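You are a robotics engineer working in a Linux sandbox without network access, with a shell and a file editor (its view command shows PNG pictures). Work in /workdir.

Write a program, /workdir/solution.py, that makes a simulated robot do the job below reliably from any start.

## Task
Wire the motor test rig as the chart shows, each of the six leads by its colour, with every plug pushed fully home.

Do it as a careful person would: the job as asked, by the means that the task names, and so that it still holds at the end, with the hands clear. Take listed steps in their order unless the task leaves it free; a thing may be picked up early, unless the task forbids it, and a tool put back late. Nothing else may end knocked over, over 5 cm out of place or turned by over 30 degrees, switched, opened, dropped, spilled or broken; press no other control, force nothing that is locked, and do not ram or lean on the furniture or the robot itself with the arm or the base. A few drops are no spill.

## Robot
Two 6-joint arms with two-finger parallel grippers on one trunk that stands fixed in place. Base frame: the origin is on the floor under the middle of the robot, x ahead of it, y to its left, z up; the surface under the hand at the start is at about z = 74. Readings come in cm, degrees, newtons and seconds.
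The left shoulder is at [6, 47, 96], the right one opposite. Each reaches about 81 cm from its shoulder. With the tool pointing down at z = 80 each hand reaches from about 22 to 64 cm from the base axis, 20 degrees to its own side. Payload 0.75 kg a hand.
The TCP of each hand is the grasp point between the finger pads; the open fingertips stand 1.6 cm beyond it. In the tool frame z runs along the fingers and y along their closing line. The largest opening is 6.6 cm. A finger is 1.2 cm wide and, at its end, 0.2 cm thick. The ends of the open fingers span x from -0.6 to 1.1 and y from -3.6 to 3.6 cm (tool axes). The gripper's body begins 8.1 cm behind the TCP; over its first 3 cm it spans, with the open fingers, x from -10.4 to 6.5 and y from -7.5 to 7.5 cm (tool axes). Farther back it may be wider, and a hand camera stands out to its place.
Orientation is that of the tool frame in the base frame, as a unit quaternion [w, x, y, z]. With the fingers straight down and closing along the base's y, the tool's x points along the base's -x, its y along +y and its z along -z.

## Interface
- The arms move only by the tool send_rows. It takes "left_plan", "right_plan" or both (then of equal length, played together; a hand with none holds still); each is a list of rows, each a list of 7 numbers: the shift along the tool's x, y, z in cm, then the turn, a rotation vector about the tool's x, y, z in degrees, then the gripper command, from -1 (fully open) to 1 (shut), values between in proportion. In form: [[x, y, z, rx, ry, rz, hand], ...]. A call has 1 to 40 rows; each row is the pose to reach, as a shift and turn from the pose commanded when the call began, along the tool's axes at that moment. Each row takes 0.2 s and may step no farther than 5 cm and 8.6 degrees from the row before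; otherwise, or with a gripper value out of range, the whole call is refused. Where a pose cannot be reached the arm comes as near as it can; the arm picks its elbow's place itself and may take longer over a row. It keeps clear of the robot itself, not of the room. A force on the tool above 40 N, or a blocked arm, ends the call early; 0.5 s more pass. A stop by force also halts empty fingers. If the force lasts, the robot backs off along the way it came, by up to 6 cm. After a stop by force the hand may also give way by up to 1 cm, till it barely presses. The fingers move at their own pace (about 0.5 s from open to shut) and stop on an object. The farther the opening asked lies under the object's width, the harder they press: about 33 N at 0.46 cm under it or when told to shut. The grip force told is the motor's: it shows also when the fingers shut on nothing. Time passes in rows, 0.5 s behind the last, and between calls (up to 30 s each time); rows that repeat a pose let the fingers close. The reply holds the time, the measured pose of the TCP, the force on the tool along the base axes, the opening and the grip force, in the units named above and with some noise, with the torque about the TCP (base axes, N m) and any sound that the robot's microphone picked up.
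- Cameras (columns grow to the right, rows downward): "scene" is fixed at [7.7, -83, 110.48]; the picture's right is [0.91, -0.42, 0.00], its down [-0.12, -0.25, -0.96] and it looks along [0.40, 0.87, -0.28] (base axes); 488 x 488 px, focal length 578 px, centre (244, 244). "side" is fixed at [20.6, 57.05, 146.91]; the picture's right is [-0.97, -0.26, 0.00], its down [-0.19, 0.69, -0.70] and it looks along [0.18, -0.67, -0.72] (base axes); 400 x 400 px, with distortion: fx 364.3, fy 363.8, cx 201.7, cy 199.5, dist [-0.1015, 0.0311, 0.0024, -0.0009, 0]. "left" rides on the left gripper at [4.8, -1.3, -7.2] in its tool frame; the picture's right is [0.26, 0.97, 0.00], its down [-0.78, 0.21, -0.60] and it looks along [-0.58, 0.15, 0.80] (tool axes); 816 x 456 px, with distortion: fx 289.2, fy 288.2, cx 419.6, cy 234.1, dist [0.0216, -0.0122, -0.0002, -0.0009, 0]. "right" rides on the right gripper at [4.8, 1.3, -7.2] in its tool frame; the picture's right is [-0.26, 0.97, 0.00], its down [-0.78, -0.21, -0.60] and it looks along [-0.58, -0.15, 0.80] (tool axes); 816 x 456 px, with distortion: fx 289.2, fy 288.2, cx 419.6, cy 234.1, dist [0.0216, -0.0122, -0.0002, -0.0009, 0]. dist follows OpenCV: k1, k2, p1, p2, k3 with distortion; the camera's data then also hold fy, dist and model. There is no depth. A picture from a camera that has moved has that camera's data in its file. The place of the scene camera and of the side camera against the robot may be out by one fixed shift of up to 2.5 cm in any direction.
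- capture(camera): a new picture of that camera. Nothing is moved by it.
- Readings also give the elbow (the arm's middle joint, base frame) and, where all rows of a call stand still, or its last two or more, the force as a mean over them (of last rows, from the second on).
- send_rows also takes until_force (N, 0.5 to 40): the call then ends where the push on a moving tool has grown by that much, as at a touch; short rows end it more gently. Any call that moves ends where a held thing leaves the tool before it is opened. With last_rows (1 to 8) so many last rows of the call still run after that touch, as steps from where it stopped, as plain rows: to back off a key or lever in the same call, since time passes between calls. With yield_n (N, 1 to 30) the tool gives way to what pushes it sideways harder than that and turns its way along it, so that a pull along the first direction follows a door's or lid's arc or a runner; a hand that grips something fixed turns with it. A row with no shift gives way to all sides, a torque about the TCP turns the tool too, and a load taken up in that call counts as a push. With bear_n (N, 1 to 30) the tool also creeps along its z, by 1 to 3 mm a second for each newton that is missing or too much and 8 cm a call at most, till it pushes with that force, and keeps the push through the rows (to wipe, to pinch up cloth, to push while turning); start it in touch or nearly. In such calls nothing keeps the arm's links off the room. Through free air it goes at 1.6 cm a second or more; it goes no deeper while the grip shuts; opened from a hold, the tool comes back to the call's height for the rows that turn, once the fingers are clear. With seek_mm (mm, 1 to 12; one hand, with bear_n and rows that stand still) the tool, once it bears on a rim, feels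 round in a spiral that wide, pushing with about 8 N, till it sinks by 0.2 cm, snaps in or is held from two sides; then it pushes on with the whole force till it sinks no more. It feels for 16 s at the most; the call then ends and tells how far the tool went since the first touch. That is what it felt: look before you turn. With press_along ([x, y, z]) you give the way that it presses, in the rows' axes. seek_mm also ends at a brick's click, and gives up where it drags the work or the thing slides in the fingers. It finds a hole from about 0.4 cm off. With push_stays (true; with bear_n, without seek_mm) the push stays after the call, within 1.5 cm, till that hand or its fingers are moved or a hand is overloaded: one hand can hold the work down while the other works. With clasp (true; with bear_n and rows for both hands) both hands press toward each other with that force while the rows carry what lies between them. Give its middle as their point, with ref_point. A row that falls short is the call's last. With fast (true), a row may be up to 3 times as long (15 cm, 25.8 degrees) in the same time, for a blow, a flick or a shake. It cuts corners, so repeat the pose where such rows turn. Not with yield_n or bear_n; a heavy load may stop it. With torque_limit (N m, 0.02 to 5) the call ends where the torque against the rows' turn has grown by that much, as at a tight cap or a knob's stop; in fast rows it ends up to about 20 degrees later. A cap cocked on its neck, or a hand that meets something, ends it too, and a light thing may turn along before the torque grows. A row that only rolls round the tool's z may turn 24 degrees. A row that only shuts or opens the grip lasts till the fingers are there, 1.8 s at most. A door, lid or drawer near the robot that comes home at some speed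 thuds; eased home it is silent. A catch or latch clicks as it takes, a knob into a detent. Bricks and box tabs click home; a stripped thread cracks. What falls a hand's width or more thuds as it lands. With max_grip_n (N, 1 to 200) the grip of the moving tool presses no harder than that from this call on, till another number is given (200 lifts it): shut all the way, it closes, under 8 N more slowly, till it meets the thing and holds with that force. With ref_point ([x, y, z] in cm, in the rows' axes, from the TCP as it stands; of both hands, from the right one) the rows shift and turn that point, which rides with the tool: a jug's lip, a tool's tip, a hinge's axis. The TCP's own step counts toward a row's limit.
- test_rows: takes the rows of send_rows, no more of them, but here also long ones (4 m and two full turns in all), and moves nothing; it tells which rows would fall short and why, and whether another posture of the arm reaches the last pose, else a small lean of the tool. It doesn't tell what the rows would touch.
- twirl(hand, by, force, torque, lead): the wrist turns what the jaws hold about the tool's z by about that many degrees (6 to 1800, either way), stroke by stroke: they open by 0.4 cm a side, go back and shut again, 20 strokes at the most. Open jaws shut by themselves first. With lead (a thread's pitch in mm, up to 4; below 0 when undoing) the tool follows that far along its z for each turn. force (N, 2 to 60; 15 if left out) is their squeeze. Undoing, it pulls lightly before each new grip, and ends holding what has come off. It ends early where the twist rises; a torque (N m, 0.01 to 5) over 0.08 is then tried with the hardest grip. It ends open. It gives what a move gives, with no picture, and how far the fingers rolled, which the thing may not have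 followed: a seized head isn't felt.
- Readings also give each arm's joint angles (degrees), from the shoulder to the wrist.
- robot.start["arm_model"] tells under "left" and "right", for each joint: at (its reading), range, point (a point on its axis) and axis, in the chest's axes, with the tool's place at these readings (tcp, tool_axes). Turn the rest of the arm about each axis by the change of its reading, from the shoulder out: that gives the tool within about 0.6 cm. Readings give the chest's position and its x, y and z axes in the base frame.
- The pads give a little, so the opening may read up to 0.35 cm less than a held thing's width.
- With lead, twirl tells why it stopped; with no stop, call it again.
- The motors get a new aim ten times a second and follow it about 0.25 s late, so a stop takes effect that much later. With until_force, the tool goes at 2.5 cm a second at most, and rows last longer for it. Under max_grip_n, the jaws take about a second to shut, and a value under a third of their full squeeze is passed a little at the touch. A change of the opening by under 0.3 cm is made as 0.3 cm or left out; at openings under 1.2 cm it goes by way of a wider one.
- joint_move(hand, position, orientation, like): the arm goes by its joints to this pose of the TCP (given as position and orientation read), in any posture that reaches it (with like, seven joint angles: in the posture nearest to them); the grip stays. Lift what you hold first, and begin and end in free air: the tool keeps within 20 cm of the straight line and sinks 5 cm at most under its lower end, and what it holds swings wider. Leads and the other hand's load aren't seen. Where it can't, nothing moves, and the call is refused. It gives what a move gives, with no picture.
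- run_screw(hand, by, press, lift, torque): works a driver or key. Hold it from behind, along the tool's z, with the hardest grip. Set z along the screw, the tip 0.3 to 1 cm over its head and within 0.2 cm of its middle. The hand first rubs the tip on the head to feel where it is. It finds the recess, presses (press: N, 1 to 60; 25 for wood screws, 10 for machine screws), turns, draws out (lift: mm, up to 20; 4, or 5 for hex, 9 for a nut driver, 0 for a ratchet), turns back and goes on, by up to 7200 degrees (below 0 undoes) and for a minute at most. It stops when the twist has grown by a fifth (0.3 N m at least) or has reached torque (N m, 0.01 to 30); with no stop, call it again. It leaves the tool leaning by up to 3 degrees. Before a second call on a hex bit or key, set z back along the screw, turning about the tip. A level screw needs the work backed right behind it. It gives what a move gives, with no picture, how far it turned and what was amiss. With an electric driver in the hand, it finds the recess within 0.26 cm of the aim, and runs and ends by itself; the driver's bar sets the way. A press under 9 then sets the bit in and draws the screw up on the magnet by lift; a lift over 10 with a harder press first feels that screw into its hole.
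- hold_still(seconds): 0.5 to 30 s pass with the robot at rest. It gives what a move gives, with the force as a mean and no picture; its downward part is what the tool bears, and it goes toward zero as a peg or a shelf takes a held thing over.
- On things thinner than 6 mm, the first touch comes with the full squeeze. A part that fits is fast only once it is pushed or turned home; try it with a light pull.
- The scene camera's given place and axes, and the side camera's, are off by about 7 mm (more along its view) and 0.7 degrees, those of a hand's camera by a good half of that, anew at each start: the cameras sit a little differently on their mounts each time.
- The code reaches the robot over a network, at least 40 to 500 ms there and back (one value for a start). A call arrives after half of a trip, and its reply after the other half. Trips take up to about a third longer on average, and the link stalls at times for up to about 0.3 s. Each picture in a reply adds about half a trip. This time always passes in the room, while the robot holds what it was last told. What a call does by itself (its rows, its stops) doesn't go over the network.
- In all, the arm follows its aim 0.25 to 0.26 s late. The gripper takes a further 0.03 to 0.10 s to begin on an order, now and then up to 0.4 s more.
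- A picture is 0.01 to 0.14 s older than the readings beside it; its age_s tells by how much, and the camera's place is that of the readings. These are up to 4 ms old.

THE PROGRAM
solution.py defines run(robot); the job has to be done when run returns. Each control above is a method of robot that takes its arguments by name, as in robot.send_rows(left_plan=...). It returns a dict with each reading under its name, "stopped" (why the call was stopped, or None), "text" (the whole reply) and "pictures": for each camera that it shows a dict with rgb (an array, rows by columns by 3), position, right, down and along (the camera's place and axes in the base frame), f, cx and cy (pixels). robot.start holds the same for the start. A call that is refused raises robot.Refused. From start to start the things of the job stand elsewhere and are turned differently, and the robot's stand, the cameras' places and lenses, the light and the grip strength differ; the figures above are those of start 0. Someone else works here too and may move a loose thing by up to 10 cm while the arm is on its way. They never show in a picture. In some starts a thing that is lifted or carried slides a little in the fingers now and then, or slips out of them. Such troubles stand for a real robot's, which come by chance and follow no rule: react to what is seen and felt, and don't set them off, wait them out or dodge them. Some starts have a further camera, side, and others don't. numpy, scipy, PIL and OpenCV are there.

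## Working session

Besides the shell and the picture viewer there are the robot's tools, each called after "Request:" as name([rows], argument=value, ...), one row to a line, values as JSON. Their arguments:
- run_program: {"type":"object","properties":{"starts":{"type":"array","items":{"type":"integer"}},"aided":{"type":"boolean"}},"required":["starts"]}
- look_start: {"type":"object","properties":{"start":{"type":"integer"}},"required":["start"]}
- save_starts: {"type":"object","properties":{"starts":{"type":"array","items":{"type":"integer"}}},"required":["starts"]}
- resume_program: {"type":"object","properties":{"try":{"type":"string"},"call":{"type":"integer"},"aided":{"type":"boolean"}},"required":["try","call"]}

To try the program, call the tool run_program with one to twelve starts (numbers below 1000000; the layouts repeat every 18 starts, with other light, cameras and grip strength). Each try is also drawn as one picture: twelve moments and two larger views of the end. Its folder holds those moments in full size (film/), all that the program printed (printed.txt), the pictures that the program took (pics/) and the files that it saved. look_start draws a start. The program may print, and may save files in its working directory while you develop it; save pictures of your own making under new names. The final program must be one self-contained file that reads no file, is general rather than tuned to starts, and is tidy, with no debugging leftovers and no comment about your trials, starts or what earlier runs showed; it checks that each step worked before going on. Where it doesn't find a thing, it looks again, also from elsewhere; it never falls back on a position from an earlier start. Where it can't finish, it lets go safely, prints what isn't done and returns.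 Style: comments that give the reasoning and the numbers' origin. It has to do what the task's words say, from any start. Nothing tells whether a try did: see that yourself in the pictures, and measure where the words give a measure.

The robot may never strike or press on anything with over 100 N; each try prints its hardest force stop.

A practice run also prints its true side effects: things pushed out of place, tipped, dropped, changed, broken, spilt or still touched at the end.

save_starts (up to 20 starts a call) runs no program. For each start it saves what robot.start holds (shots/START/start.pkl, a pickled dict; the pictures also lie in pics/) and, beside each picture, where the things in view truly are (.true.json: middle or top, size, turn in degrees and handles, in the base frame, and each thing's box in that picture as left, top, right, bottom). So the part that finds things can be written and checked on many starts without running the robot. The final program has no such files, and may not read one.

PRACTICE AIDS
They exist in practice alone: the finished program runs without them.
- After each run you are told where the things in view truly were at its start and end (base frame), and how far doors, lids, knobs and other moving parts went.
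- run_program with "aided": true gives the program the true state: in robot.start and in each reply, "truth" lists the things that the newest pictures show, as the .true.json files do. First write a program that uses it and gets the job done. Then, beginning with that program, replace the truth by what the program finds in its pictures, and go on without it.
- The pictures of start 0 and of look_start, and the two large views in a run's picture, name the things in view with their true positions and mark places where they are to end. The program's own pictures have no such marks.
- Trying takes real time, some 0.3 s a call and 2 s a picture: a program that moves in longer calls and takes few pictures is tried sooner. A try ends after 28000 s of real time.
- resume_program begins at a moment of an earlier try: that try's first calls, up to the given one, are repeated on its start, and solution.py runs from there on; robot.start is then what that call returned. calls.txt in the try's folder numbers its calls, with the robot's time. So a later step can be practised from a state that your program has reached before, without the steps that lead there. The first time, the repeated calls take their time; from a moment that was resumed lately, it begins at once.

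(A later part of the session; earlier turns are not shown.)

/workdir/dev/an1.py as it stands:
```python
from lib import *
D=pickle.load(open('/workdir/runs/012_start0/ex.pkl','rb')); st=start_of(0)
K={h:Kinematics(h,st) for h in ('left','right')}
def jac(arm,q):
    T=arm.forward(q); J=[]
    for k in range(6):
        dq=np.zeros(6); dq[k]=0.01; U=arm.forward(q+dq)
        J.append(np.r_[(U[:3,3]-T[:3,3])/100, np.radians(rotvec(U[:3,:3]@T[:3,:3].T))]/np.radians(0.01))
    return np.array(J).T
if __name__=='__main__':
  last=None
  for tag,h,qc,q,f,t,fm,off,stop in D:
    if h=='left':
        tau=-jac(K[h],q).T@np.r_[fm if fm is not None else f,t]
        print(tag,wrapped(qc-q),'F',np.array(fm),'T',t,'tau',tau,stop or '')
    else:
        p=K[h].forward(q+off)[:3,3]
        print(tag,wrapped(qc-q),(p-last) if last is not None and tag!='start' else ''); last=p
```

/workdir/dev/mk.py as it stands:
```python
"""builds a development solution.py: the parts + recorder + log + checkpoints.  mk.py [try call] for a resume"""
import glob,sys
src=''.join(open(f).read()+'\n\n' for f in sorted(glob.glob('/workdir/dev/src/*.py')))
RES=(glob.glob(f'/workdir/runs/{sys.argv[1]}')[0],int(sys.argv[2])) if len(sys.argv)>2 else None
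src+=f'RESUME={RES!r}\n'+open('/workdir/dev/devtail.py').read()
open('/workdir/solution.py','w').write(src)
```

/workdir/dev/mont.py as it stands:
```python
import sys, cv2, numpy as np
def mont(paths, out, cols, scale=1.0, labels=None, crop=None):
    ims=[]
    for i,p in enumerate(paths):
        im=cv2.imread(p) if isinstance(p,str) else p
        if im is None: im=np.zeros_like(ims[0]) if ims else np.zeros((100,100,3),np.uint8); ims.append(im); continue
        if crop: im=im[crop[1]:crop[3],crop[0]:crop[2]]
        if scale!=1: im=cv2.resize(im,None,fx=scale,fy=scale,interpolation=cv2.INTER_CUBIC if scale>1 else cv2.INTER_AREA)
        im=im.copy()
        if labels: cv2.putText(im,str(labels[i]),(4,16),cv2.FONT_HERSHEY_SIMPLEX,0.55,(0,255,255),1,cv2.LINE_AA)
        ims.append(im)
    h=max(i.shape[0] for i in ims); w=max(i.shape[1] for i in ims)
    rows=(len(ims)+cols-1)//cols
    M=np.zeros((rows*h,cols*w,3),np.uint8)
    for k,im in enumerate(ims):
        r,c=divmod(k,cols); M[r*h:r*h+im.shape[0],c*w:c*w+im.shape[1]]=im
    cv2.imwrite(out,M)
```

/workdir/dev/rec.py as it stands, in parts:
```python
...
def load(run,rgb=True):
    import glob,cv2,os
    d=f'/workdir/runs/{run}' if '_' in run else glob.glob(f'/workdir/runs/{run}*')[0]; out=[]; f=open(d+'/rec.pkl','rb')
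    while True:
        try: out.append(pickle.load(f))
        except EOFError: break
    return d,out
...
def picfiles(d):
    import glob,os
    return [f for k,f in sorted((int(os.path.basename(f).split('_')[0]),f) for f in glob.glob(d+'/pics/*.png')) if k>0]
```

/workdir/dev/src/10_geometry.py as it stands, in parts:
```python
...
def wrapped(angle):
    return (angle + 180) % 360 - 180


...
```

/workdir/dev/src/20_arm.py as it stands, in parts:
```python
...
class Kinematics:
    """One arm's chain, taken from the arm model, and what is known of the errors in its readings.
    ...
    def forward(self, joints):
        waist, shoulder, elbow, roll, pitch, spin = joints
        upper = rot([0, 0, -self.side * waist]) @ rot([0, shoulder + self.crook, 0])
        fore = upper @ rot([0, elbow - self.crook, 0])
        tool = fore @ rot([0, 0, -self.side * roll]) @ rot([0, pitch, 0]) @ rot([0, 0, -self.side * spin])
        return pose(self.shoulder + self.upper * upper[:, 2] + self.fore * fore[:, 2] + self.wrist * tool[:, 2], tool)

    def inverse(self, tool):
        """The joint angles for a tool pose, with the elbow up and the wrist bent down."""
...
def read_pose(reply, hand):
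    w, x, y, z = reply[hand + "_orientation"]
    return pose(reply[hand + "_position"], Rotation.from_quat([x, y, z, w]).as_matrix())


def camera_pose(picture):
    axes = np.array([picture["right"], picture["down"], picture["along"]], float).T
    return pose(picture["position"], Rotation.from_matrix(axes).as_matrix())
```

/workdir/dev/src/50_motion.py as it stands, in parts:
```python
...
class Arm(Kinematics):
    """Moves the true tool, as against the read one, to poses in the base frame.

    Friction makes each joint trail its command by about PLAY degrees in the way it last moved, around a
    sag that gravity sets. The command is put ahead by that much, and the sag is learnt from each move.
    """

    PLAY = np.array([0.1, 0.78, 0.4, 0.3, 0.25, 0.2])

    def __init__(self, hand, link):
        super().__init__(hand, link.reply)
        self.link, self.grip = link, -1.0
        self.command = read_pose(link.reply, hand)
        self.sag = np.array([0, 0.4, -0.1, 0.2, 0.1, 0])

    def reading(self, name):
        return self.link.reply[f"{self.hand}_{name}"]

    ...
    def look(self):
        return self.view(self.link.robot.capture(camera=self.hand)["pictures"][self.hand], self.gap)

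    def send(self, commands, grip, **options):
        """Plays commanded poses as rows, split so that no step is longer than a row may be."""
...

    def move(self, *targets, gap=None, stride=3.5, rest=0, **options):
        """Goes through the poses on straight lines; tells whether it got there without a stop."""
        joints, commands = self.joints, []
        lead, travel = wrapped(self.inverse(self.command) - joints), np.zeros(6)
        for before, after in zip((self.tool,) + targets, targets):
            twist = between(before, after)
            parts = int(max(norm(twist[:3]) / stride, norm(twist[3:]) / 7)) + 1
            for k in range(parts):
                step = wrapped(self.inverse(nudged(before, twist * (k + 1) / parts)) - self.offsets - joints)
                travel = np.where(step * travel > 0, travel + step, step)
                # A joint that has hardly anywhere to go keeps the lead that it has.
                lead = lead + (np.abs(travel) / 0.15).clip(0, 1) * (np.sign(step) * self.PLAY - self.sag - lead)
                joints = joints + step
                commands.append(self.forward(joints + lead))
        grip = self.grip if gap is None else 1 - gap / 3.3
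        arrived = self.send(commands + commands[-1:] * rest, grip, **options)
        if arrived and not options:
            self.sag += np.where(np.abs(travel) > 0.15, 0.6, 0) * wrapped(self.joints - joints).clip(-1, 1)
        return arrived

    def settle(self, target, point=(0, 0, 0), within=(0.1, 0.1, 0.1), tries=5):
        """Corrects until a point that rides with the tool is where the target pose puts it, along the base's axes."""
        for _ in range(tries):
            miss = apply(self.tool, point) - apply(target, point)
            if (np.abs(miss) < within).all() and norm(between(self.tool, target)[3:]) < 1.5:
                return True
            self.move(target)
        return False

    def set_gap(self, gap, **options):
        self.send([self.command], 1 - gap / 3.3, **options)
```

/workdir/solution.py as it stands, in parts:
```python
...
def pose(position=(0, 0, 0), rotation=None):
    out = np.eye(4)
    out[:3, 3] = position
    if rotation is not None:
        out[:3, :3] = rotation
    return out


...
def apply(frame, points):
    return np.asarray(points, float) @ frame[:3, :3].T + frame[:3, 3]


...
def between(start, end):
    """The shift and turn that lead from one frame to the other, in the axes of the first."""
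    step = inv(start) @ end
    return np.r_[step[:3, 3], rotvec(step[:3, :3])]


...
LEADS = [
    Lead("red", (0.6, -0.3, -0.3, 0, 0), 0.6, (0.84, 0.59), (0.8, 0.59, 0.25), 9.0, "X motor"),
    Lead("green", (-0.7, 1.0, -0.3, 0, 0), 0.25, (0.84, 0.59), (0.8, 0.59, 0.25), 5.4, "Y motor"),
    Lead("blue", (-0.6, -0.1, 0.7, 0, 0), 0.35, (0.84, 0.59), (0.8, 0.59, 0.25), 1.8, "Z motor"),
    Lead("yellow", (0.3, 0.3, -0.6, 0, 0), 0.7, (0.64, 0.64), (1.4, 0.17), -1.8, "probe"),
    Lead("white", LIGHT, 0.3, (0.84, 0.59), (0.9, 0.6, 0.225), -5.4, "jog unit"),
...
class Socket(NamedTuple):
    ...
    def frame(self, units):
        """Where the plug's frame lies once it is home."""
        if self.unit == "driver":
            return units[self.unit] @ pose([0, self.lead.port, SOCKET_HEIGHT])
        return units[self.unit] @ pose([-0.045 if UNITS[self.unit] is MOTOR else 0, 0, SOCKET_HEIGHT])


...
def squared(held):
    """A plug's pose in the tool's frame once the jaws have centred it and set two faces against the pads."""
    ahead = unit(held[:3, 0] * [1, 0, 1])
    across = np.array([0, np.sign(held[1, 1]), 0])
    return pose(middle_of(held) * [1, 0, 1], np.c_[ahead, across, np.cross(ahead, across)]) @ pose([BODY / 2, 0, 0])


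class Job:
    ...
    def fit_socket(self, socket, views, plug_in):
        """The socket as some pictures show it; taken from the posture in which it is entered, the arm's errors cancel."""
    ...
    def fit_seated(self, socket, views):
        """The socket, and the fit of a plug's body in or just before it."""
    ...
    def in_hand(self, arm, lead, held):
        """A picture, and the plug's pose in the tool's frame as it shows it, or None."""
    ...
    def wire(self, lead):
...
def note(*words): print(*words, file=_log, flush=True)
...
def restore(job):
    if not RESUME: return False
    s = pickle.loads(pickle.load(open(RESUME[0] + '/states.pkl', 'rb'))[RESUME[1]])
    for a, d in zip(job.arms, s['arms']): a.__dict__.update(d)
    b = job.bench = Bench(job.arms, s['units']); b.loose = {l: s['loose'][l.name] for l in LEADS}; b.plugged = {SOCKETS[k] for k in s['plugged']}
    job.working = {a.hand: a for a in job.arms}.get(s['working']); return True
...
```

```bash
cd /workdir/dev; cat > an3.py <<'E'
from an1 import *
import rec
d,L=rec.load('011_start0'); K={h:Kinematics(h,L[0][2]) for h in ('left','right')}
E=[];F=[]
for (n0,k0,r0),(n1,k1,r1) in zip(L,L[1:]):
    if n1=='capture' and n0=='send_rows':
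        h=k1['camera']; T=camera_pose(r1['pictures'][h])@inv(K[h].given_mount); rows=k0.get(h+'_plan',[])
        E.append(np.r_[T[:3,3]-read_pose(r0,h)[:3,3],len(rows),r1.get('time_s',0)-r0['time_s']])
    if n0=='send_rows':
        h='left' if 'left_plan' in k0 else 'right'; q=np.delete(r0[h+'_joint angles'],2); F.append(wrapped(K[h].inverse(read_pose(r0,h))-q))
E=np.array(E); F=np.array(F); print(E[:,:3].std(0),np.median(np.abs(E[:,:3]),0),E[:,4].mean()); print(E[40:52]); print(F.mean(0),F.std(0)); print(list(r1.keys()) if 0 else [k for k in L[4][2]])
d,L=rec.load('012_start0')
for name,kw,r in L[-21:-12]:
    q=np.delete(r['right_joint angles'],2); print(r['right_position'],r['right_orientation'],K['right'].forward(q)[:3,3]-r['right_position'],np.array(kw.get('right_plan',[[0]*7])[-1]).round(3).tolist())
E
python an3.py
```

```text
[0.03 0.03 0.04] [0.02 0.02 0.03] -586.2180000000001
[[  -0.      0.04    0.05    2.   -193.4 ]
 [   0.01    0.01    0.02    3.   -195.5 ]
 [   0.01   -0.05    0.      8.   -198.6 ]
 [   0.01    0.03    0.04    6.   -214.8 ]
 [   0.03    0.09   -0.05   11.   -218.3 ]
 [   0.01    0.03    0.02   11.   -228.8 ]
 [   0.01    0.07   -0.06   11.   -232.3 ]
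 [  -0.     -0.01   -0.01   11.   -236.4 ]
 [   0.03    0.05   -0.09   10.   -239.7 ]
 [   0.03    0.05    0.03   10.   -243.8 ]
 [   0.01   -0.02    0.02    4.   -246.2 ]
 [   0.04    0.04   -0.06    9.   -249.5 ]]
[ 0.01 -0.01  0.01 -0.06 -0.01  0.1 ] [0.04 0.05 0.07 0.12 0.09 0.13]
['stopped', 'text', 'time_s', 'left_position', 'left_orientation', 'left_wrist_force', 'left_mean force', 'left_ft_torque', 'left_finger_gap', 'left_gripper_force', 'left_joint angles', 'left_elbow', 'right_position', 'right_orientation', 'right_wrist_force', 'right_mean force', 'right_ft_torque', 'right_finger_gap', 'right_gripper_force', 'right_joint angles', 'right_elbow', "left joints allow a turn about the tool's z of", 'chest position', 'chest axes', 'pictures']
[46.08, -4.91, 78.78] [0.276, 0.072, 0.958, -0.002] [0.04 0.   0.02] [-0.606, 0.152, 1.827, 0.268, 0.848, -0.209, 0.515]
[46.14, -4.78, 78.72] [0.276, 0.072, 0.958, -0.001] [ 0.01 -0.02 -0.07] [-0.082, 0.013, 0.053, -0.009, 0.007, -0.002, 0.515]
[46.15, -4.73, 78.75] [0.276, 0.071, 0.958, -0.001] [ 0.01 -0.02 -0.06] [-0.082, 0.013, 0.053, -0.009, 0.007, -0.002, 0.515]
[46.22, -4.62, 78.77] [0.276, 0.071, 0.958, 0.0] [-0.01 -0.01 -0.04] [-0.082, 0.012, 0.053, -0.009, 0.007, -0.002, 0.515]
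[46.37, -4.72, 78.78] [0.276, 0.071, 0.958, 0.0] [-0.07  0.04 -0.09] [-0.082, 0.012, 0.053, -0.009, 0.007, -0.002, 0.515]
[46.4, -4.55, 78.8] [0.277, 0.07, 0.958, 0.001] [ 0.07 -0.04 -0.01] [-0.082, 0.012, 0.053, -0.009, 0.008, -0.002, 0.515]
[46.55, -4.68, 78.78] [0.277, 0.071, 0.958, 0.0] [0.   0.07 0.05] [-0.082, 0.012, 0.053, -0.009, 0.008, -0.002, 0.515]
[46.59, -4.65, 78.79] [0.277, 0.07, 0.958, 0.001] [ 0.05 -0.01 -0.  ] [-0.082, 0.012, 0.053, -0.01, 0.008, -0.002, 0.515]
[46.75, -4.67, 78.81] [0.277, 0.07, 0.958, 0.001] [-0.02 -0.02 -0.03] [-0.082, 0.012, 0.053, -0.01, 0.008, -0.002, 0.515]
```

```bash
cd /workdir/dev; python - <<'E'
s=open('src/50_motion.py').read()
s=s.replace('''    def move(self, *targets, gap=None, stride=3.5, rest=0, **options):
        """Goes through the poses on straight lines; tells whether it got there without a stop."""
        joints, commands = self.joints, []
''','''    def course(self, targets, stride):
        """The commanded joint angles for straight lines through the poses, and where and how far the joints end."""
        joints, commands = self.joints, []
''')
s=s.replace('''                commands.append(self.forward(joints + lead))
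        grip = self.grip if gap is None else 1 - gap / 3.3
        arrived = self.send(commands + commands[-1:] * rest, grip, **options)
        if arrived and not options:
''','''                commands.append(joints + lead)
        return commands, joints, travel

    def move(self, *targets, gap=None, stride=3.5, rest=0, free=True):
        """Goes through the poses on straight lines; tells whether it got there without a stop."""
        commands, joints, travel = self.course(targets, stride)
        grip = self.grip if gap is None else 1 - gap / 3.3
        arrived = self.send([self.forward(command) for command in commands + commands[-1:] * rest], grip)
        if arrived and free:
''')
s=s.replace('''    def settle(self''','''    def lean(self, point, force):
        """How far each joint's command must lie ahead for a point that rides with the tool to exert a force."""
        joints = self.joints + self.offsets
        here = apply(self.forward(joints), point)
        levers = np.array([apply(self.forward(joints + step), point) - here for step in 0.1 * np.eye(6)]) / np.radians(0.1)
        return np.degrees(levers @ force / 100 / self.STIFFNESS)

    def settle(self''')
s=s.replace('''0.25, 0.2])
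''','''0.25, 0.2])
    STIFFNESS = np.array([57, 200, 260, 44, 70, 9])  # N m per radian, measured against the fixed rig
''',1)
open('src/50_motion.py','w').write(s)
E
cat > ex2.py <<'E'
class Done(Exception): pass
def insert(self, way, held):
    arm, socket, lead = way.arm, way.socket, way.socket.lead
    home, length, views = socket.frame(self.bench.units), lead.tip[0], []
    def aim(d,y=0,z=0): return home @ pose([d-length, y, z]) @ inv(held)
    def tip(): return between(home, arm.tool @ held @ pose([length, 0, 0]))
    held = squared(held); self.travel(arm, aim(-2.5,0,0.8))
    for d in (None,-1.0):
        if d: arm.move(aim(d))
        view, held = self.in_hand(arm, lead, held); views.append(view)
    home = self.fit_socket(socket, views, lambda view: view.tool @ held)
    rng=np.random.default_rng(1); arm.move(aim(-0.5))
    for k in range(NP):
        y,z=rng.uniform(-1,1,2)*[0.2,0.15]
        arm.move(aim(-0.6,y,z),aim(-0.15,y,z),stride=0.2); a=tip()
        arm.move(aim(0.3,y,z),stride=0.16,free=False); b=tip()
        note('peck',np.array([y,z]),a[:3],b[:3],arm.reading('wrist_force'),self.link.reply.get('heard') or '')
    for k in range(12):
        arm.move(aim(-0.6),aim(0.3),stride=0.16,free=False); b=tip(); note('one',b[:3])
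        if b[0]>0.22 and k>5: break
    point=apply(held,[0,0,0]); commands,_,_=arm.course([aim(length)],0.2); base=commands[-1]; lean=arm.lean(point,home[:3,0]); note('lean',lean)
    arm.send([arm.forward(c) for c in commands],1); note('in',tip(),arm.reading('wrist_force'),self.link.reply.get('heard'))
    for f in (4,8,12,16,20,24,28):
        arm.send([arm.forward(base+lean*g) for g in (f-2,f,f,f)],1); note('push',f,tip(),arm.reading('mean force'),self.link.reply.get('heard'),self.link.reply['stopped'])
        if self.link.reply['stopped']: break
    if not self.link.reply['stopped']: arm.send([arm.forward(base+lean*g) for g in (20,12,6,0,0)],1); note('rest',tip(),arm.reading('mean force'))
    arm.set_gap(2.6); self.fit_seated(socket,[arm.look()])
    raise Done
Job.insert=insert
def _run(robot):
    job=Job(robot); restore(job)
    try: job.wire(LEADS[LEAD])
    except Done: pass
E
python mk.py 011_start0 75; echo "NP=40;LEAD=2" >> ../solution.py; cat ex2.py >> ../solution.py
```

```text
(no output)
```

Request:
resume_program(try="011_start0", call=75)

```text
start 0: the program crashed; ended at 330 s after 109 calls; force stops 0; side effects: ww blue lead b is still touched; picture: runs/013_start0/film.png
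truly, at the start (base frame, cm): red lead middle [28.5, 16.4, 74.3]; red plug middle [40.5, 16.6, 74.6], turned -103.0 degrees; red plug middle [39.3, 11.1, 74.6], turned -103.0 degrees; green lead middle [31.8, 25.3, 74.3]; green plug middle [43.6, 27.2, 74.6], turned -94.0 degrees; green plug middle [43.2, 21.6, 74.6], turned -94.0 degrees; blue lead middle [34.4, -3.6, 74.5]; blue plug middle [43.2, 4.6, 74.6], turned -64.0 degrees; blue plug middle [45.7, -0.1, 74.6], turned -57.0 degrees; yellow lead middle [33.6, -7.5, 74.5]; yellow plug middle [46.1, -9.4, 74.6], turned -112.0 degrees; yellow plug middle [43.0, -14.6, 74.6], turned -108.0 degrees; white lead middle [32.7, -15.5, 74.3]; white plug middle [43.7, -20.1, 74.6], turned -126.0 degrees; white plug middle [40.4, -24.6, 74.6], turned -126.0 degrees; black lead middle [32.4, -33.3, 74.3]
truly, at the end (base frame, cm): red lead middle [28.5, 16.4, 74.3]; red plug middle [40.5, 16.6, 74.6], turned -103.0 degrees; red plug middle [39.3, 11.1, 74.6], turned -103.0 degrees; green lead middle [31.8, 25.3, 74.3]; green plug middle [43.6, 27.2, 74.6], turned -94.0 degrees; green plug middle [43.2, 21.6, 74.6], turned -94.0 degrees; blue lead middle [38.7, 4.7, 75.8]; blue plug middle [50.0, 12.4, 77.9], turned -87.0 degrees; blue plug middle [49.3, -3.1, 78.0], turned -90.0 degrees; yellow lead middle [37.1, 1.0, 74.6]; yellow plug middle [45.4, -8.1, 74.6], turned -146.0 degrees; yellow plug middle [41.8, -9.9, 74.6], turned -145.0 degrees; white lead middle [32.7, -15.5, 74.3]; white plug middle [43.7, -20.1, 74.6], turned -126.0 degrees; white plug middle [40.4, -24.6, 74.6], turned -126.0 degrees; black lead middle [32.4, -33.3, 74.3]
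Traceback (most recent call last):
  File "solution.py", line 1375, in run
    try: _run(r)
         ~~~~^^^
  File "solution.py", line 1411, in _run
    try: job.wire(LEADS[LEAD])
         ~~~~~~~~^^^^^^^^^^^^^
  File "solution.py", line 1325, in wire
    if not (self.plug_in(way) if way.spot is None else self.move_aside(way)):
            ~~~~~~~~~~~~^^^^^
  File "solution.py", line 1287, in plug_in
    if not self.insert(way, held):
           ~~~~~~~~~~~^^^^^^^^^^^
  File "solution.py", line 1400, in insert
    point=apply(held,[0,0,0]); commands,_,_=arm.course([aim(length)],0.2); base=commands[-1]; lean=arm.lean(point,home[:3,0]); note('lean',lean)
                                            ~~~~~~~~~~^^^^^^^^^^^^^^^^^^^
  File "solution.py", line 573, in course
    for before, after in zip((self.tool,) + targets, targets):
                             ~~~~~~~~~~~~~^~~~~~~~~
TypeError: can only concatenate tuple (not "list") to tuple
```

```bash
cd /workdir/runs; cut -c1-150 013_start0/log.txt
```

```text
@ 75 0 0
  refind blue 2 [(array([49.42,  2.14, 74.41]), 37, 0)]
blue -> driver right 35 back 1.45 open 2.7 risk 0.0   t 130.1 call 79
  hover 0.81 88 [ 0.05 -0.13  0.05  0.08  0.6   0.08]
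  down [ 0.04  0.05 -0.05]
  shut 1.58 32.7
  in hand 0.59 68 [ 0.04  0.    0.04  0.05 -0.5   0.37] 1.58
  in hand 0.58 67 [ 0.04  0.   -0.01  0.13 -0.37  0.47] 1.58
  socket 0.87 336 [ 0.   -0.06  0.02  0.05 -0.34  0.3 ] [0.01 0.01 0.01]
peck [0.   0.14] [-0.27  0.21  0.09] [0.12 0.13 0.1 ] [-6.3, -7.5, 1.9] 
peck [-0.14  0.13] [-0.2  -0.1  -0.05] [ 0.15 -0.02  0.12] [-7.3, -9.4, 1.4] 
peck [-0.08 -0.02] [-0.11 -0.09 -0.08] [0.23 0.09 0.11] [-7.8, -9.0, 2.7] 
peck [ 0.13 -0.03] [-0.04  0.12  0.14] [0.16 0.27 0.11] [-7.3, -6.9, 1.5] 
peck [ 0.02 -0.14] [-0.09 -0.02 -0.07] [ 0.15  0.17 -0.15] [-2.8, -4.0, 2.5] 
peck [0.1  0.01] [-0.22  0.12 -0.03] [0.18 0.17 0.12] [-5.9, -7.2, 1.9] 
peck [-0.07  0.09] [-0.21 -0.08  0.09] [0.16 0.03 0.11] [-6.4, -8.5, 2.7] 
peck [-0.08 -0.01] [-0.26 -0.21 -0.34] [0.17 0.05 0.12] [-7.3, -8.1, 1.5] 
peck [-0.15 -0.03] [-0.21 -0.01  0.15] [0.2  0.06 0.14] [-8.0, -7.4, 3.3] 
peck [-0.12 -0.07] [-0.11 -0.05  0.02] [ 0.21 -0.03  0.07] [-7.2, -9.2, 2.2] 
peck [ 0.1  -0.07] [-0.12  0.09 -0.04] [0.18 0.19 0.05] [-7.9, -8.6, 3.1] 
peck [-0.01  0.14] [-0.22 -0.1  -0.01] [0.19 0.14 0.18] [-8.1, -8.6, 0.9] 
peck [0.18 0.07] [-0.11  0.33  0.22] [0.19 0.34 0.13] [-6.9, -8.8, 1.4] 
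peck [ 0.02 -0.07] [-0.2  -0.18 -0.26] [0.21 0.17 0.07] [-7.9, -9.6, 2.9] 
peck [-0.14  0.14] [-0.14  0.05  0.29] [0.15 0.14 0.31] [-5.3, -3.3, 0.9] 
peck [ 0.01 -0.12] [-0.07 -0.01 -0.02] [0.2  0.15 0.02] [-7.6, -8.4, 3.0] 
peck [0.05 0.08] [-0.17  0.12  0.08] [0.12 0.13 0.03] [-6.5, -8.8, 1.0] 
peck [0.05 0.13] [-0.15 -0.11 -0.11] [0.16 0.18 0.21] [-7.3, -8.2, 1.7] 
peck [-0.18  0.01] [-0.16 -0.27  0.04] [ 0.19 -0.02  0.13] [-6.7, -8.5, 1.5] 
peck [-0.02 -0.13] [-0.08  0.   -0.02] [0.16 0.2  0.05] [-7.3, -8.5, 2.3] 
peck [0.06 0.11] [-0.15  0.17  0.06] [0.15 0.21 0.26] [-6.8, -7.8, 1.5] 
peck [ 0.04 -0.07] [-0.12  0.01  0.06] [0.22 0.17 0.14] [-9.9, -11.2, 4.7] 
peck [0.14 0.  ] [-0.28  0.01 -0.23] [0.17 0.34 0.14] [-7.9, -9.1, 1.1] 
peck [0.   0.08] [-0.07  0.08  0.11] [0.15 0.15 0.2 ] [-6.6, -8.2, 2.1] 
peck [-0.14  0.1 ] [-0.25 -0.05  0.27] [0.22 0.02 0.22] [-7.4, -8.8, 3.2] 
peck [0.07 0.09] [-0.09  0.    0.06] [0.17 0.22 0.14] [-6.8, -9.7, 1.2] 
peck [-0.12  0.09] [-0.11 -0.09  0.08] [0.22 0.01 0.18] [-7.8, -7.1, 3.7] 
peck [-0.12 -0.13] [-0.11 -0.03  0.01] [ 0.19 -0.05 -0.1 ] [-7.5, -7.6, 0.5] 
peck [0.14 0.11] [-0.12  0.17  0.16] [0.22 0.16 0.06] [-6.7, -8.1, 1.4] 
peck [ 0.15 -0.01] [-0.23  0.05 -0.17] [0.16 0.24 0.03] [-6.9, -7.6, 1.6] 
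peck [-0.09 -0.15] [-0.12 -0.06 -0.12] [ 0.18  0.04 -0.06] [-6.6, -8.5, 1.0] 
peck [0.06 0.07] [-0.23 -0.04 -0.21] [0.14 0.15 0.19] [-7.5, -9.0, 0.3] 
peck [ 0.13 -0.07] [-0.03  0.16  0.22] [0.16 0.3  0.05] [-7.1, -8.0, 2.0] 
peck [-0.11  0.04] [-0.2  -0.28 -0.17] [0.21 0.02 0.17] [-7.4, -8.6, 2.0] 
peck [0.12 0.14] [-0.26  0.18  0.17] [0.18 0.34 0.24] [-8.2, -8.4, 2.2] 
peck [-0.14 -0.01] [-0.1   0.07  0.16] [0.21 0.11 0.18] [-5.5, -5.4, 2.2] 
peck [ 0.16 -0.02] [-0.06  0.18  0.05] [0.21 0.12 0.01] [-5.5, -4.9, 2.3] 
peck [ 0.04 -0.14] [-0.19 -0.05 -0.17] [ 0.26  0.11 -0.  ] [-9.1, -9.6, 2.7] 
peck [0.07 0.13] [-0.25 -0.05 -0.12] [0.18 0.19 0.22] [-8.0, -8.1, 1.5] 
peck [0.13 0.12] [0.01 0.21 0.32] [0.18 0.43 0.24] [-3.7, -3.7, 1.7] 
one [0.15 0.14 0.07]
one [0.17 0.16 0.08]
one [0.18 0.18 0.07]
one [0.17 0.17 0.08]
one [0.16 0.16 0.07]
one [0.2  0.13 0.06]
one [0.16 0.13 0.06]
one [0.17 0.14 0.07]
one [0.16 0.16 0.07]
one [0.17 0.13 0.06]
one [0.16 0.11 0.08]
one [0.18 0.14 0.07]
Traceback (most recent call last):
  File "solution.py", line 1375, in run
    try: _run(r)
         ~~~~^^^
  File "solution.py", line 1411, in _run
    try: job.wire(LEADS[LEAD])
         ~~~~~~~~^^^^^^^^^^^^^
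  File "solution.py", line 1325, in wire
    if not (self.plug_in(way) if way.spot is None else self.move_aside(way)):
            ~~~~~~~~~~~~^^^^^
  File "solution.py", line 1287, in plug_in
    if not self.insert(way, held):
           ~~~~~~~~~~~^^^^^^^^^^^
  File "solution.py", line 1400, in insert
    point=apply(held,[0,0,0]); commands,_,_=arm.course([aim(length)],0.2); base=commands[-1]; lean=arm.lean(point,home[:3,0]); note('lean',lean)
                                            ~~~~~~~~~~^^^^^^^^^^^^^^^^^^^
  File "solution.py", line 573, in course
    for before, after in zip((self.tool,) + targets, targets):
                             ~~~~~~~~~~~~~^~~~~~~~~
TypeError: can only concatenate tuple (not "list") to tuple
```

```bash
cd /workdir/dev; sed -i 's/zip((self.tool,) + targets, targets)/zip([self.tool, *targets], targets)/' src/50_motion.py; python - <<'E'
s=open('ex2.py').read()
a=s.index("    for k in range(NP)"); b=s.index("    point=apply(held")
s=s[:a]+'''    lean=arm.lean(apply(held,[length,0,0]),home[:3,0]); note('lean',lean)
    def peck(y,z,f=5,over=0.35):
        arm.move(aim(-0.7,y,z),aim(-0.4,y,z),stride=0.4); a=tip()
        commands,_,_=arm.course([aim(over,y,z)],0.16); base=commands[-1]
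        arm.send([arm.forward(c) for c in commands+[base+lean*f*g for g in (0.3,0.6,1,1)]],1); b=tip()
        note('peck',np.array([y,z]),a[:3],b,arm.reading('wrist_force'),self.link.reply.get('heard') or '')
        arm.send([arm.forward(base+lean*f*g) for g in (0.5,0)],1); note('      ',tip()[:3])
        return b
    R={(y,z):peck(y,z)[0] for z in (-0.24,-0.16,-0.08,0) for y in (-0.2,-0.08,0.04)}
    peck(*max(R,key=R.get))
'''+s[b:]
open('ex2.py','w').write(s)
E
python mk.py 011_start0 75; echo "NP=40;LEAD=2" >> ../solution.py; cat ex2.py >> ../solution.py
```

```text
(no output)
```

Request:
resume_program(try="011_start0", call=75)

```text
start 0: the program crashed; ended at 224 s after 62 calls; force stops 0; side effects: ww blue lead b is still touched; picture: runs/014_start0/film.png
truly, at the start (base frame, cm): red lead middle [28.5, 16.4, 74.3]; red plug middle [40.5, 16.6, 74.6], turned -103.0 degrees; red plug middle [39.3, 11.1, 74.6], turned -103.0 degrees; green lead middle [31.8, 25.3, 74.3]; green plug middle [43.6, 27.2, 74.6], turned -94.0 degrees; green plug middle [43.2, 21.6, 74.6], turned -94.0 degrees; blue lead middle [34.4, -3.6, 74.5]; blue plug middle [43.2, 4.6, 74.6], turned -64.0 degrees; blue plug middle [45.7, -0.1, 74.6], turned -57.0 degrees; yellow lead middle [33.6, -7.5, 74.5]; yellow plug middle [46.1, -9.4, 74.6], turned -112.0 degrees; yellow plug middle [43.0, -14.6, 74.6], turned -108.0 degrees; white lead middle [32.7, -15.5, 74.3]; white plug middle [43.7, -20.1, 74.6], turned -126.0 degrees; white plug middle [40.4, -24.6, 74.6], turned -126.0 degrees; black lead middle [32.4, -33.3, 74.3]
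truly, at the end (base frame, cm): red lead middle [28.5, 16.4, 74.3]; red plug middle [40.5, 16.6, 74.6], turned -103.0 degrees; red plug middle [39.3, 11.1, 74.6], turned -103.0 degrees; green lead middle [31.8, 25.3, 74.3]; green plug middle [43.6, 27.2, 74.6], turned -94.0 degrees; green plug middle [43.2, 21.6, 74.6], turned -94.0 degrees; blue lead middle [39.1, 4.7, 76.1]; blue plug middle [50.0, 12.4, 78.0], turned -89.0 degrees; blue plug middle [49.9, -3.2, 78.2], turned -90.0 degrees; yellow lead middle [37.0, 0.9, 74.7]; yellow plug middle [45.5, -8.1, 74.6], turned -146.0 degrees; yellow plug middle [41.0, -10.5, 74.6], turned -152.0 degrees; white lead middle [32.7, -15.5, 74.3]; white plug middle [43.7, -20.1, 74.6], turned -126.0 degrees; white plug middle [40.4, -24.6, 74.6], turned -126.0 degrees; black lead middle [32.4, -33.3, 74.3]
Traceback (most recent call last):
  File "solution.py", line 1375, in run
    try: _run(r)
         ~~~~^^^
  File "solution.py", line 1413, in _run
    try: job.wire(LEADS[LEAD])
         ~~~~~~~~^^^^^^^^^^^^^
  File "solution.py", line 1325, in wire
    if not (self.plug_in(way) if way.spot is None else self.move_aside(way)):
            ~~~~~~~~~~~~^^^^^
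  File "solution.py", line 1287, in plug_in
    if not self.insert(way, held):
           ~~~~~~~~~~~^^^^^^^^^^^
  File "solution.py", line 1405, in insert
    arm.send([arm.forward(base+lean*g) for g in (f-2,f,f,f)],1); note('push',f,tip(),arm.reading('mean force'),self.link.reply.get('heard'),self.link.reply['stopped'])
                                                                                     ~~~~~~~~~~~^^^^^^^^^^^^^^
  File "solution.py", line 533, in reading
    return self.link.reply[f"{self.hand}_{name}"]
           ~~~~~~~~~~~~~~~^^^^^^^^^^^^^^^^^^^^^^^
KeyError: 'right_mean force'
```

```bash
cd /workdir/runs; cut -c1-150 014_start0/log.txt
```

```text
@ 75 0 0
  refind blue 2 [(array([49.42,  2.14, 74.41]), 37, -1)]
blue -> driver right 35 back 1.45 open 2.7 risk 0.0   t 130.1 call 79
  hover 0.82 88 [ 0.05 -0.16  0.04  0.72  0.29  0.16]
  down [ 0.05  0.07 -0.05]
  shut 1.58 32.7
  in hand 0.58 68 [ 0.06  0.    0.06 -0.11  0.3   0.36] 1.58
  in hand 0.59 68 [ 0.04 -0.   -0.    0.14 -0.64  0.43] 1.58
  socket 0.85 351 [-0.02 -0.06  0.03  0.06 -0.34  0.34] [0.01 0.01 0.01]
lean [-0.44 -0.03 -0.04 -0.17 -0.03 -0.  ]
peck [-0.2  -0.24] [-0.39 -0.23 -0.37] [ 0.19  0.08 -0.2  -0.08  0.19  0.21] [-9.7, -3.2, 1.1] 
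       [ 0.17  0.02 -0.19]
peck [-0.08 -0.24] [-0.44 -0.09 -0.44] [ 0.32  0.12 -0.06 -0.05 -0.07  0.09] [-6.2, 0.8, 0.1] 
       [ 0.32  0.07 -0.04]
peck [ 0.04 -0.24] [-0.44  0.04 -0.29] [ 0.31  0.09 -0.06 -0.2   0.17  0.15] [-7.6, -1.8, -0.3] 
       [ 0.31  0.06 -0.06]
peck [-0.2  -0.16] [-0.43 -0.32 -0.31] [ 0.26 -0.05  0.06  0.05  0.18  0.13] [-8.5, -2.2, 0.9] 
       [ 0.29 -0.07  0.03]
peck [-0.08 -0.16] [-0.41 -0.3  -0.23] [ 0.29 -0.03  0.05 -0.06  0.08  0.1 ] [-10.9, -5.7, -0.8] 
       [ 0.28 -0.08  0.05]
peck [ 0.04 -0.16] [-0.42 -0.1  -0.08] [ 0.26  0.15  0.07 -0.27  0.05  0.  ] [-13.3, -8.3, 1.2] 
       [0.25 0.11 0.07]
peck [-0.2  -0.08] [-0.34 -0.23 -0.03] [ 0.26 -0.05  0.17 -0.09 -0.06  0.21] [-8.5, -2.4, 0.8] 
       [ 0.24 -0.11  0.14]
peck [-0.08 -0.08] [-0.5  -0.2  -0.23] [ 0.35  0.04  0.13  0.34  0.04 -0.02] [-9.7, -3.4, 0.0] 
       [ 0.35 -0.    0.14]
peck [ 0.04 -0.08] [-0.43 -0.08 -0.06] [ 0.34  0.09  0.13 -0.2   0.02  0.14] [-8.7, -3.1, 0.5] 
       [0.33 0.05 0.15]
peck [-0.2  0. ] [-0.34 -0.29 -0.08] [ 0.24 -0.07  0.26  0.02  0.04 -0.13] [-10.2, -3.8, 0.4] 
       [ 0.23 -0.1   0.22]
peck [-0.08  0.  ] [-0.52 -0.22 -0.07] [ 0.34  0.02  0.25 -0.07  0.16  0.07] [-10.2, -5.7, -0.3] 
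       [ 0.34 -0.03  0.25]
peck [0.04 0.  ] [-0.43 -0.11  0.03] [ 0.34  0.11  0.25 -0.21 -0.09  0.14] [-7.8, -2.1, 0.1] 
       [0.34 0.05 0.26]
peck [-0.08 -0.08] [-0.4  -0.16 -0.07] [ 0.37  0.06  0.24  0.3   0.03 -0.29] [-9.2, -2.3, 0.6] 
       [0.36 0.02 0.26]
lean [-0.44 -0.03 -0.04 -0.17 -0.04 -0.  ]
in [ 0.37  0.02  0.24 -0.03  0.26 -0.42] [-11.0, -11.2, 3.2] None
push 4 [ 0.41  0.07  0.22 -0.3   0.48 -0.05] [-15.31, -10.4, 4.26] None None
push 8 [ 0.54  0.12  0.21  0.13  0.35 -0.27] [-14.41, -3.98, 1.43] None None
push 12 [ 0.58  0.16  0.19 -0.05  0.34 -0.1 ] [-18.03, -3.06, 0.2] None None
push 16 [ 0.66  0.17  0.21 -0.09  0.23  0.01] [-23.36, -3.97, -0.76] None None
Traceback (most recent call last):
  File "solution.py", line 1375, in run
    try: _run(r)
         ~~~~^^^
  File "solution.py", line 1413, in _run
    try: job.wire(LEADS[LEAD])
         ~~~~~~~~^^^^^^^^^^^^^
  File "solution.py", line 1325, in wire
    if not (self.plug_in(way) if way.spot is None else self.move_aside(way)):
            ~~~~~~~~~~~~^^^^^
  File "solution.py", line 1287, in plug_in
    if not self.insert(way, held):
           ~~~~~~~~~~~^^^^^^^^^^^
  File "solution.py", line 1405, in insert
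    arm.send([arm.forward(base+lean*g) for g in (f-2,f,f,f)],1); note('push',f,tip(),arm.reading('mean force'),self.link.reply.get('heard'),self.link.
                                                                                     ~~~~~~~~~~~^^^^^^^^^^^^^^
  File "solution.py", line 533, in reading
    return self.link.reply[f"{self.hand}_{name}"]
           ~~~~~~~~~~~~~~~^^^^^^^^^^^^^^^^^^^^^^^
KeyError: 'right_mean force'
```

```bash
cd /workdir/dev; python - <<'E'
from rec import load
d,L=load('014_start0')
for name,kw,r in L[-2:]: print([l for l in r['text'].split('\n') if 'left' not in l[:5] and 'chest' not in l], len(kw['right_plan']))
E
ls ../runs/014_start0/film; python - <<'E'
import cv2,glob
F=sorted(glob.glob('/workdir/runs/014_start0/film/*')); print([cv2.imread(f).shape for f in F[-3:]])
E
```

```text
['time_s: 222.5', 'right_position: [50.28, -4.85, 78.91]', 'right_orientation: [0.271, 0.07, 0.96, -0.004]', 'right_wrist_force: [-26.4, -6.2, 0.7]', 'right_mean force: [-23.36, -3.97, -0.76]', 'right_ft_torque: [0.22, 0.11, 0.15]', 'right_finger_gap: 1.58', 'right_gripper_force: 33.4', 'right_joint angles: [51.8, 53.9, 0.0, 61.7, -34.0, 51.2, 78.7]', 'right_elbow: [23.2, -25.21, 108.9]', "right joints allow a turn about the tool's z of: [90.0, -250.0]"] 4
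['time_s: 223.7', 'right_position: [50.42, -5.03, 78.95]', 'right_orientation: [0.274, 0.069, 0.959, -0.003]', 'right_wrist_force: [-2.2, -5.0, 0.7]', 'right_ft_torque: [0.15, -0.27, 0.17]', 'right_finger_gap: 1.58', 'right_gripper_force: 33.1', 'right_joint angles: [51.6, 53.6, 0.0, 62.3, -34.5, 50.7, 78.9]', 'right_elbow: [23.21, -25.31, 108.99]', "right joints allow a turn about the tool's z of: [90.0, -250.0]", 'stops so far: 1', 'stopped in row 3 (right hand): the arm was blocked; the commanded pose is now the measured one'] 4
00_125s.png
01_134s.png
02_141s.png
03_149s.png
04_158s.png
05_167s.png
06_178s.png
07_188s.png
08_198s.png
09_209s.png
10_221s.png
11_224s.png
[(400, 640, 3), (400, 640, 3), (400, 640, 3)]
```

```bash
cd /workdir/dev; cat > pv.py <<'E'
"""pv.py run out cols scale calls... : montage of a run's captures by call number (a:b ranges), turned upright"""
import sys,cv2,glob,os,numpy as np
from mont import mont
from rec import picfiles,load
d,L=load(sys.argv[1]); F=picfiles(d); base=0
if os.path.exists(d+'/log.txt'):
    first=open(d+'/log.txt').readline().split()
    if first[0]=='@': base=int(first[1])
calls=[n+base for n,(name,_,_) in enumerate(L) if name=='capture']; F=F[-len(calls):] if base else F
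want=set()
for a in sys.argv[5:]: want|=set(range(*map(int,a.split(':')))) if ':' in a else {int(a)}
sel=[(c,f) for c,f in zip(calls,F) if c in want]
ims=[(255*(cv2.imread(f)[::-1,::-1]/255.)**0.7).astype(np.uint8) for c,f in sel]
mont(ims,f'/workdir/v/{sys.argv[2]}.png',int(sys.argv[3]),float(sys.argv[4]),labels=[f'{c} {os.path.basename(f)[4:9]}' for c,f in sel])
E
python pv.py 011_start0 a 3 0.65 122:158 709:727; awk '/^@ 138/,/^@ 159/' ../runs/011_start0/log.txt | grep -e hover -e down;  awk '/^@ 706/,/^@ 727/' ../runs/011_start0/log.txt | cut -c1-150; awk '/^black ->/{f=1} f' ../runs/011_start6/log.txt | grep -v -e socket -e seated| cut -c1-140 | head -70
```

```text
  hover 0.78 84 [ 0.11  0.12  0.16 10.    3.46 -0.46]
  down [ 0.13 -0.04 -0.04]
  hover 0.35 84 [-0.09  0.09  0.06 -0.73 -0.48  1.24]
  hover 0.34 88 [ 0.2   0.06 -0.04 -0.34  2.63  1.35]
@ 706 1493 44
  refind white 1 [(array([ 40.89, -24.24,  74.39]), -35, 0), (array([ 44.33, -19.66,  74.44]), -28, 0)]
white -> jog unit right 30 back 1.45 open 2.7 risk 0.0   t 1019.3 call 709
  hover 0.81 79 [ 0.11  0.08  0.13  1.76 -1.86  0.09]
  down [-0.06  0.13  0.13]
  shut 1.58 32.8
  in hand 0.54 77 [-0.42  0.05  0.19 -0.16  9.46 -1.04] 1.58
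  FAILED
@ 727 1518 45
black -> supply right 15 back 1.45 open 2.3 risk 0.0   t 821.5 call 591
  hover 0.87 78 [-0.02  0.08 -0.14  1.31  0.1   0.45]
  down [ 0.04  0.11 -0.05]
  shut 1.19 29.4
  in hand 0.65 62 [ 0.02  0.02  0.07 -0.06 -1.1  -0.12] 1.19
  in hand 0.61 50 [ -0.08   0.01   0.79  -0.04 -14.73  -0.04] 1.19
  FAILED
@ 612 1171 50
  refind black 3 [(array([ 45.22, -44.9 ,  74.71]), -20, -1)]
black -> supply right 10 back 2.0 open 2.3 risk 0.73  STAGE [ 45.23 -52.17] t 849.6 call 619
  hover 0.83 78 [-0.    0.04 -0.08  0.4   0.38  0.04]
  down [ 0.08 -0.07  0.02]
  shut 1.19 29.4
@ 629 1203 53
  refind black 3 [(array([ 43.97, -51.63,  74.8 ]), -1, -3), (array([ 42.05, -49.42,  74.72]), 36, 1)]
black -> driver right 30 back 1.45 open 1.9 risk 0.01   t 869.3 call 636
  hover 0.68 85 [ 0.04 -0.07 -0.07 -3.91  0.94 -0.77]
  down [ 0.1  -0.02 -0.02]
  shut 1.19 28.7
  in hand 0.72 63 [ 0.14  0.    0.09  0.06 -1.56 -0.1 ] 1.19
  in hand 0.76 63 [ 0.05 -0.   -0.03  0.03 -0.31  0.01] 1.19
  ready [-1.18 -6.98  2.48 -3.32 -3.95 22.74]
  FAILED
@ 660 1268 55
  refind black 1 [(array([ 45.24, -55.69,  74.76]), 15, 0), (array([ 41.22, -49.97,  74.72]), 43, 0)]
black -> driver right 25 back 1.0 open 2.3 risk 0.0   t 906.0 call 663
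  hover 0.7 85 [-0.   -0.04 -0.05 -0.89  0.77  0.15]
  down [-0.99  0.26 -0.32]
  shut 1.19 29.1
  in hand 0.56 51 [ 0.16  0.01  0.16  0.06  3.33 -0.36] 1.19
  in hand 0.56 51 [ 0.02  0.02 -0.01  0.05  0.39 -0.37] 1.19
  ready [-0.47 -0.1  -0.23 -0.54  0.47  0.05]
  push {'bear_n': 22, 'seek_mm': 3} snap  it sank and bears again, or is held fro [-14.24, -2.43, 1.54] [-3.5, -1.2, 4.0] [0.7, 0.03, 0.12] 
  tip [ 0.71  0.07 -0.01 -0.67  2.43  1.1 ]
@ 689 1330 56
  refind black 1 [(array([ 43.6 , -51.42,  74.72]), -51, 0)]
black -> supply right 20 back 2.0 open 2.3 risk 0.0   t 948.5 call 691
  hover 0.28 36 [-0.   -0.02 -0.   -0.34 -0.05 -0.04]
  FAILED
@ 693 1336 57
  refind black 9 [(array([ 43.53, -51.33,  74.67]), -51, 1)]
black -> supply right 10 back 1.45 open 2.3 risk 0.0   t 976.9 call 712
  hover 0.72 40 [-0.11  0.05 -0.05  0.29  1.37 -0.41]
  down [-1.26  2.08  0.39]
  shut 0.51 3.5
  FAILED
@ 724 1396 62
  refind black 28 []
@ 782 1564 83
OPEN [('black', 'supply')] t 1098.1 call 797
real 1603 cpu 85
```

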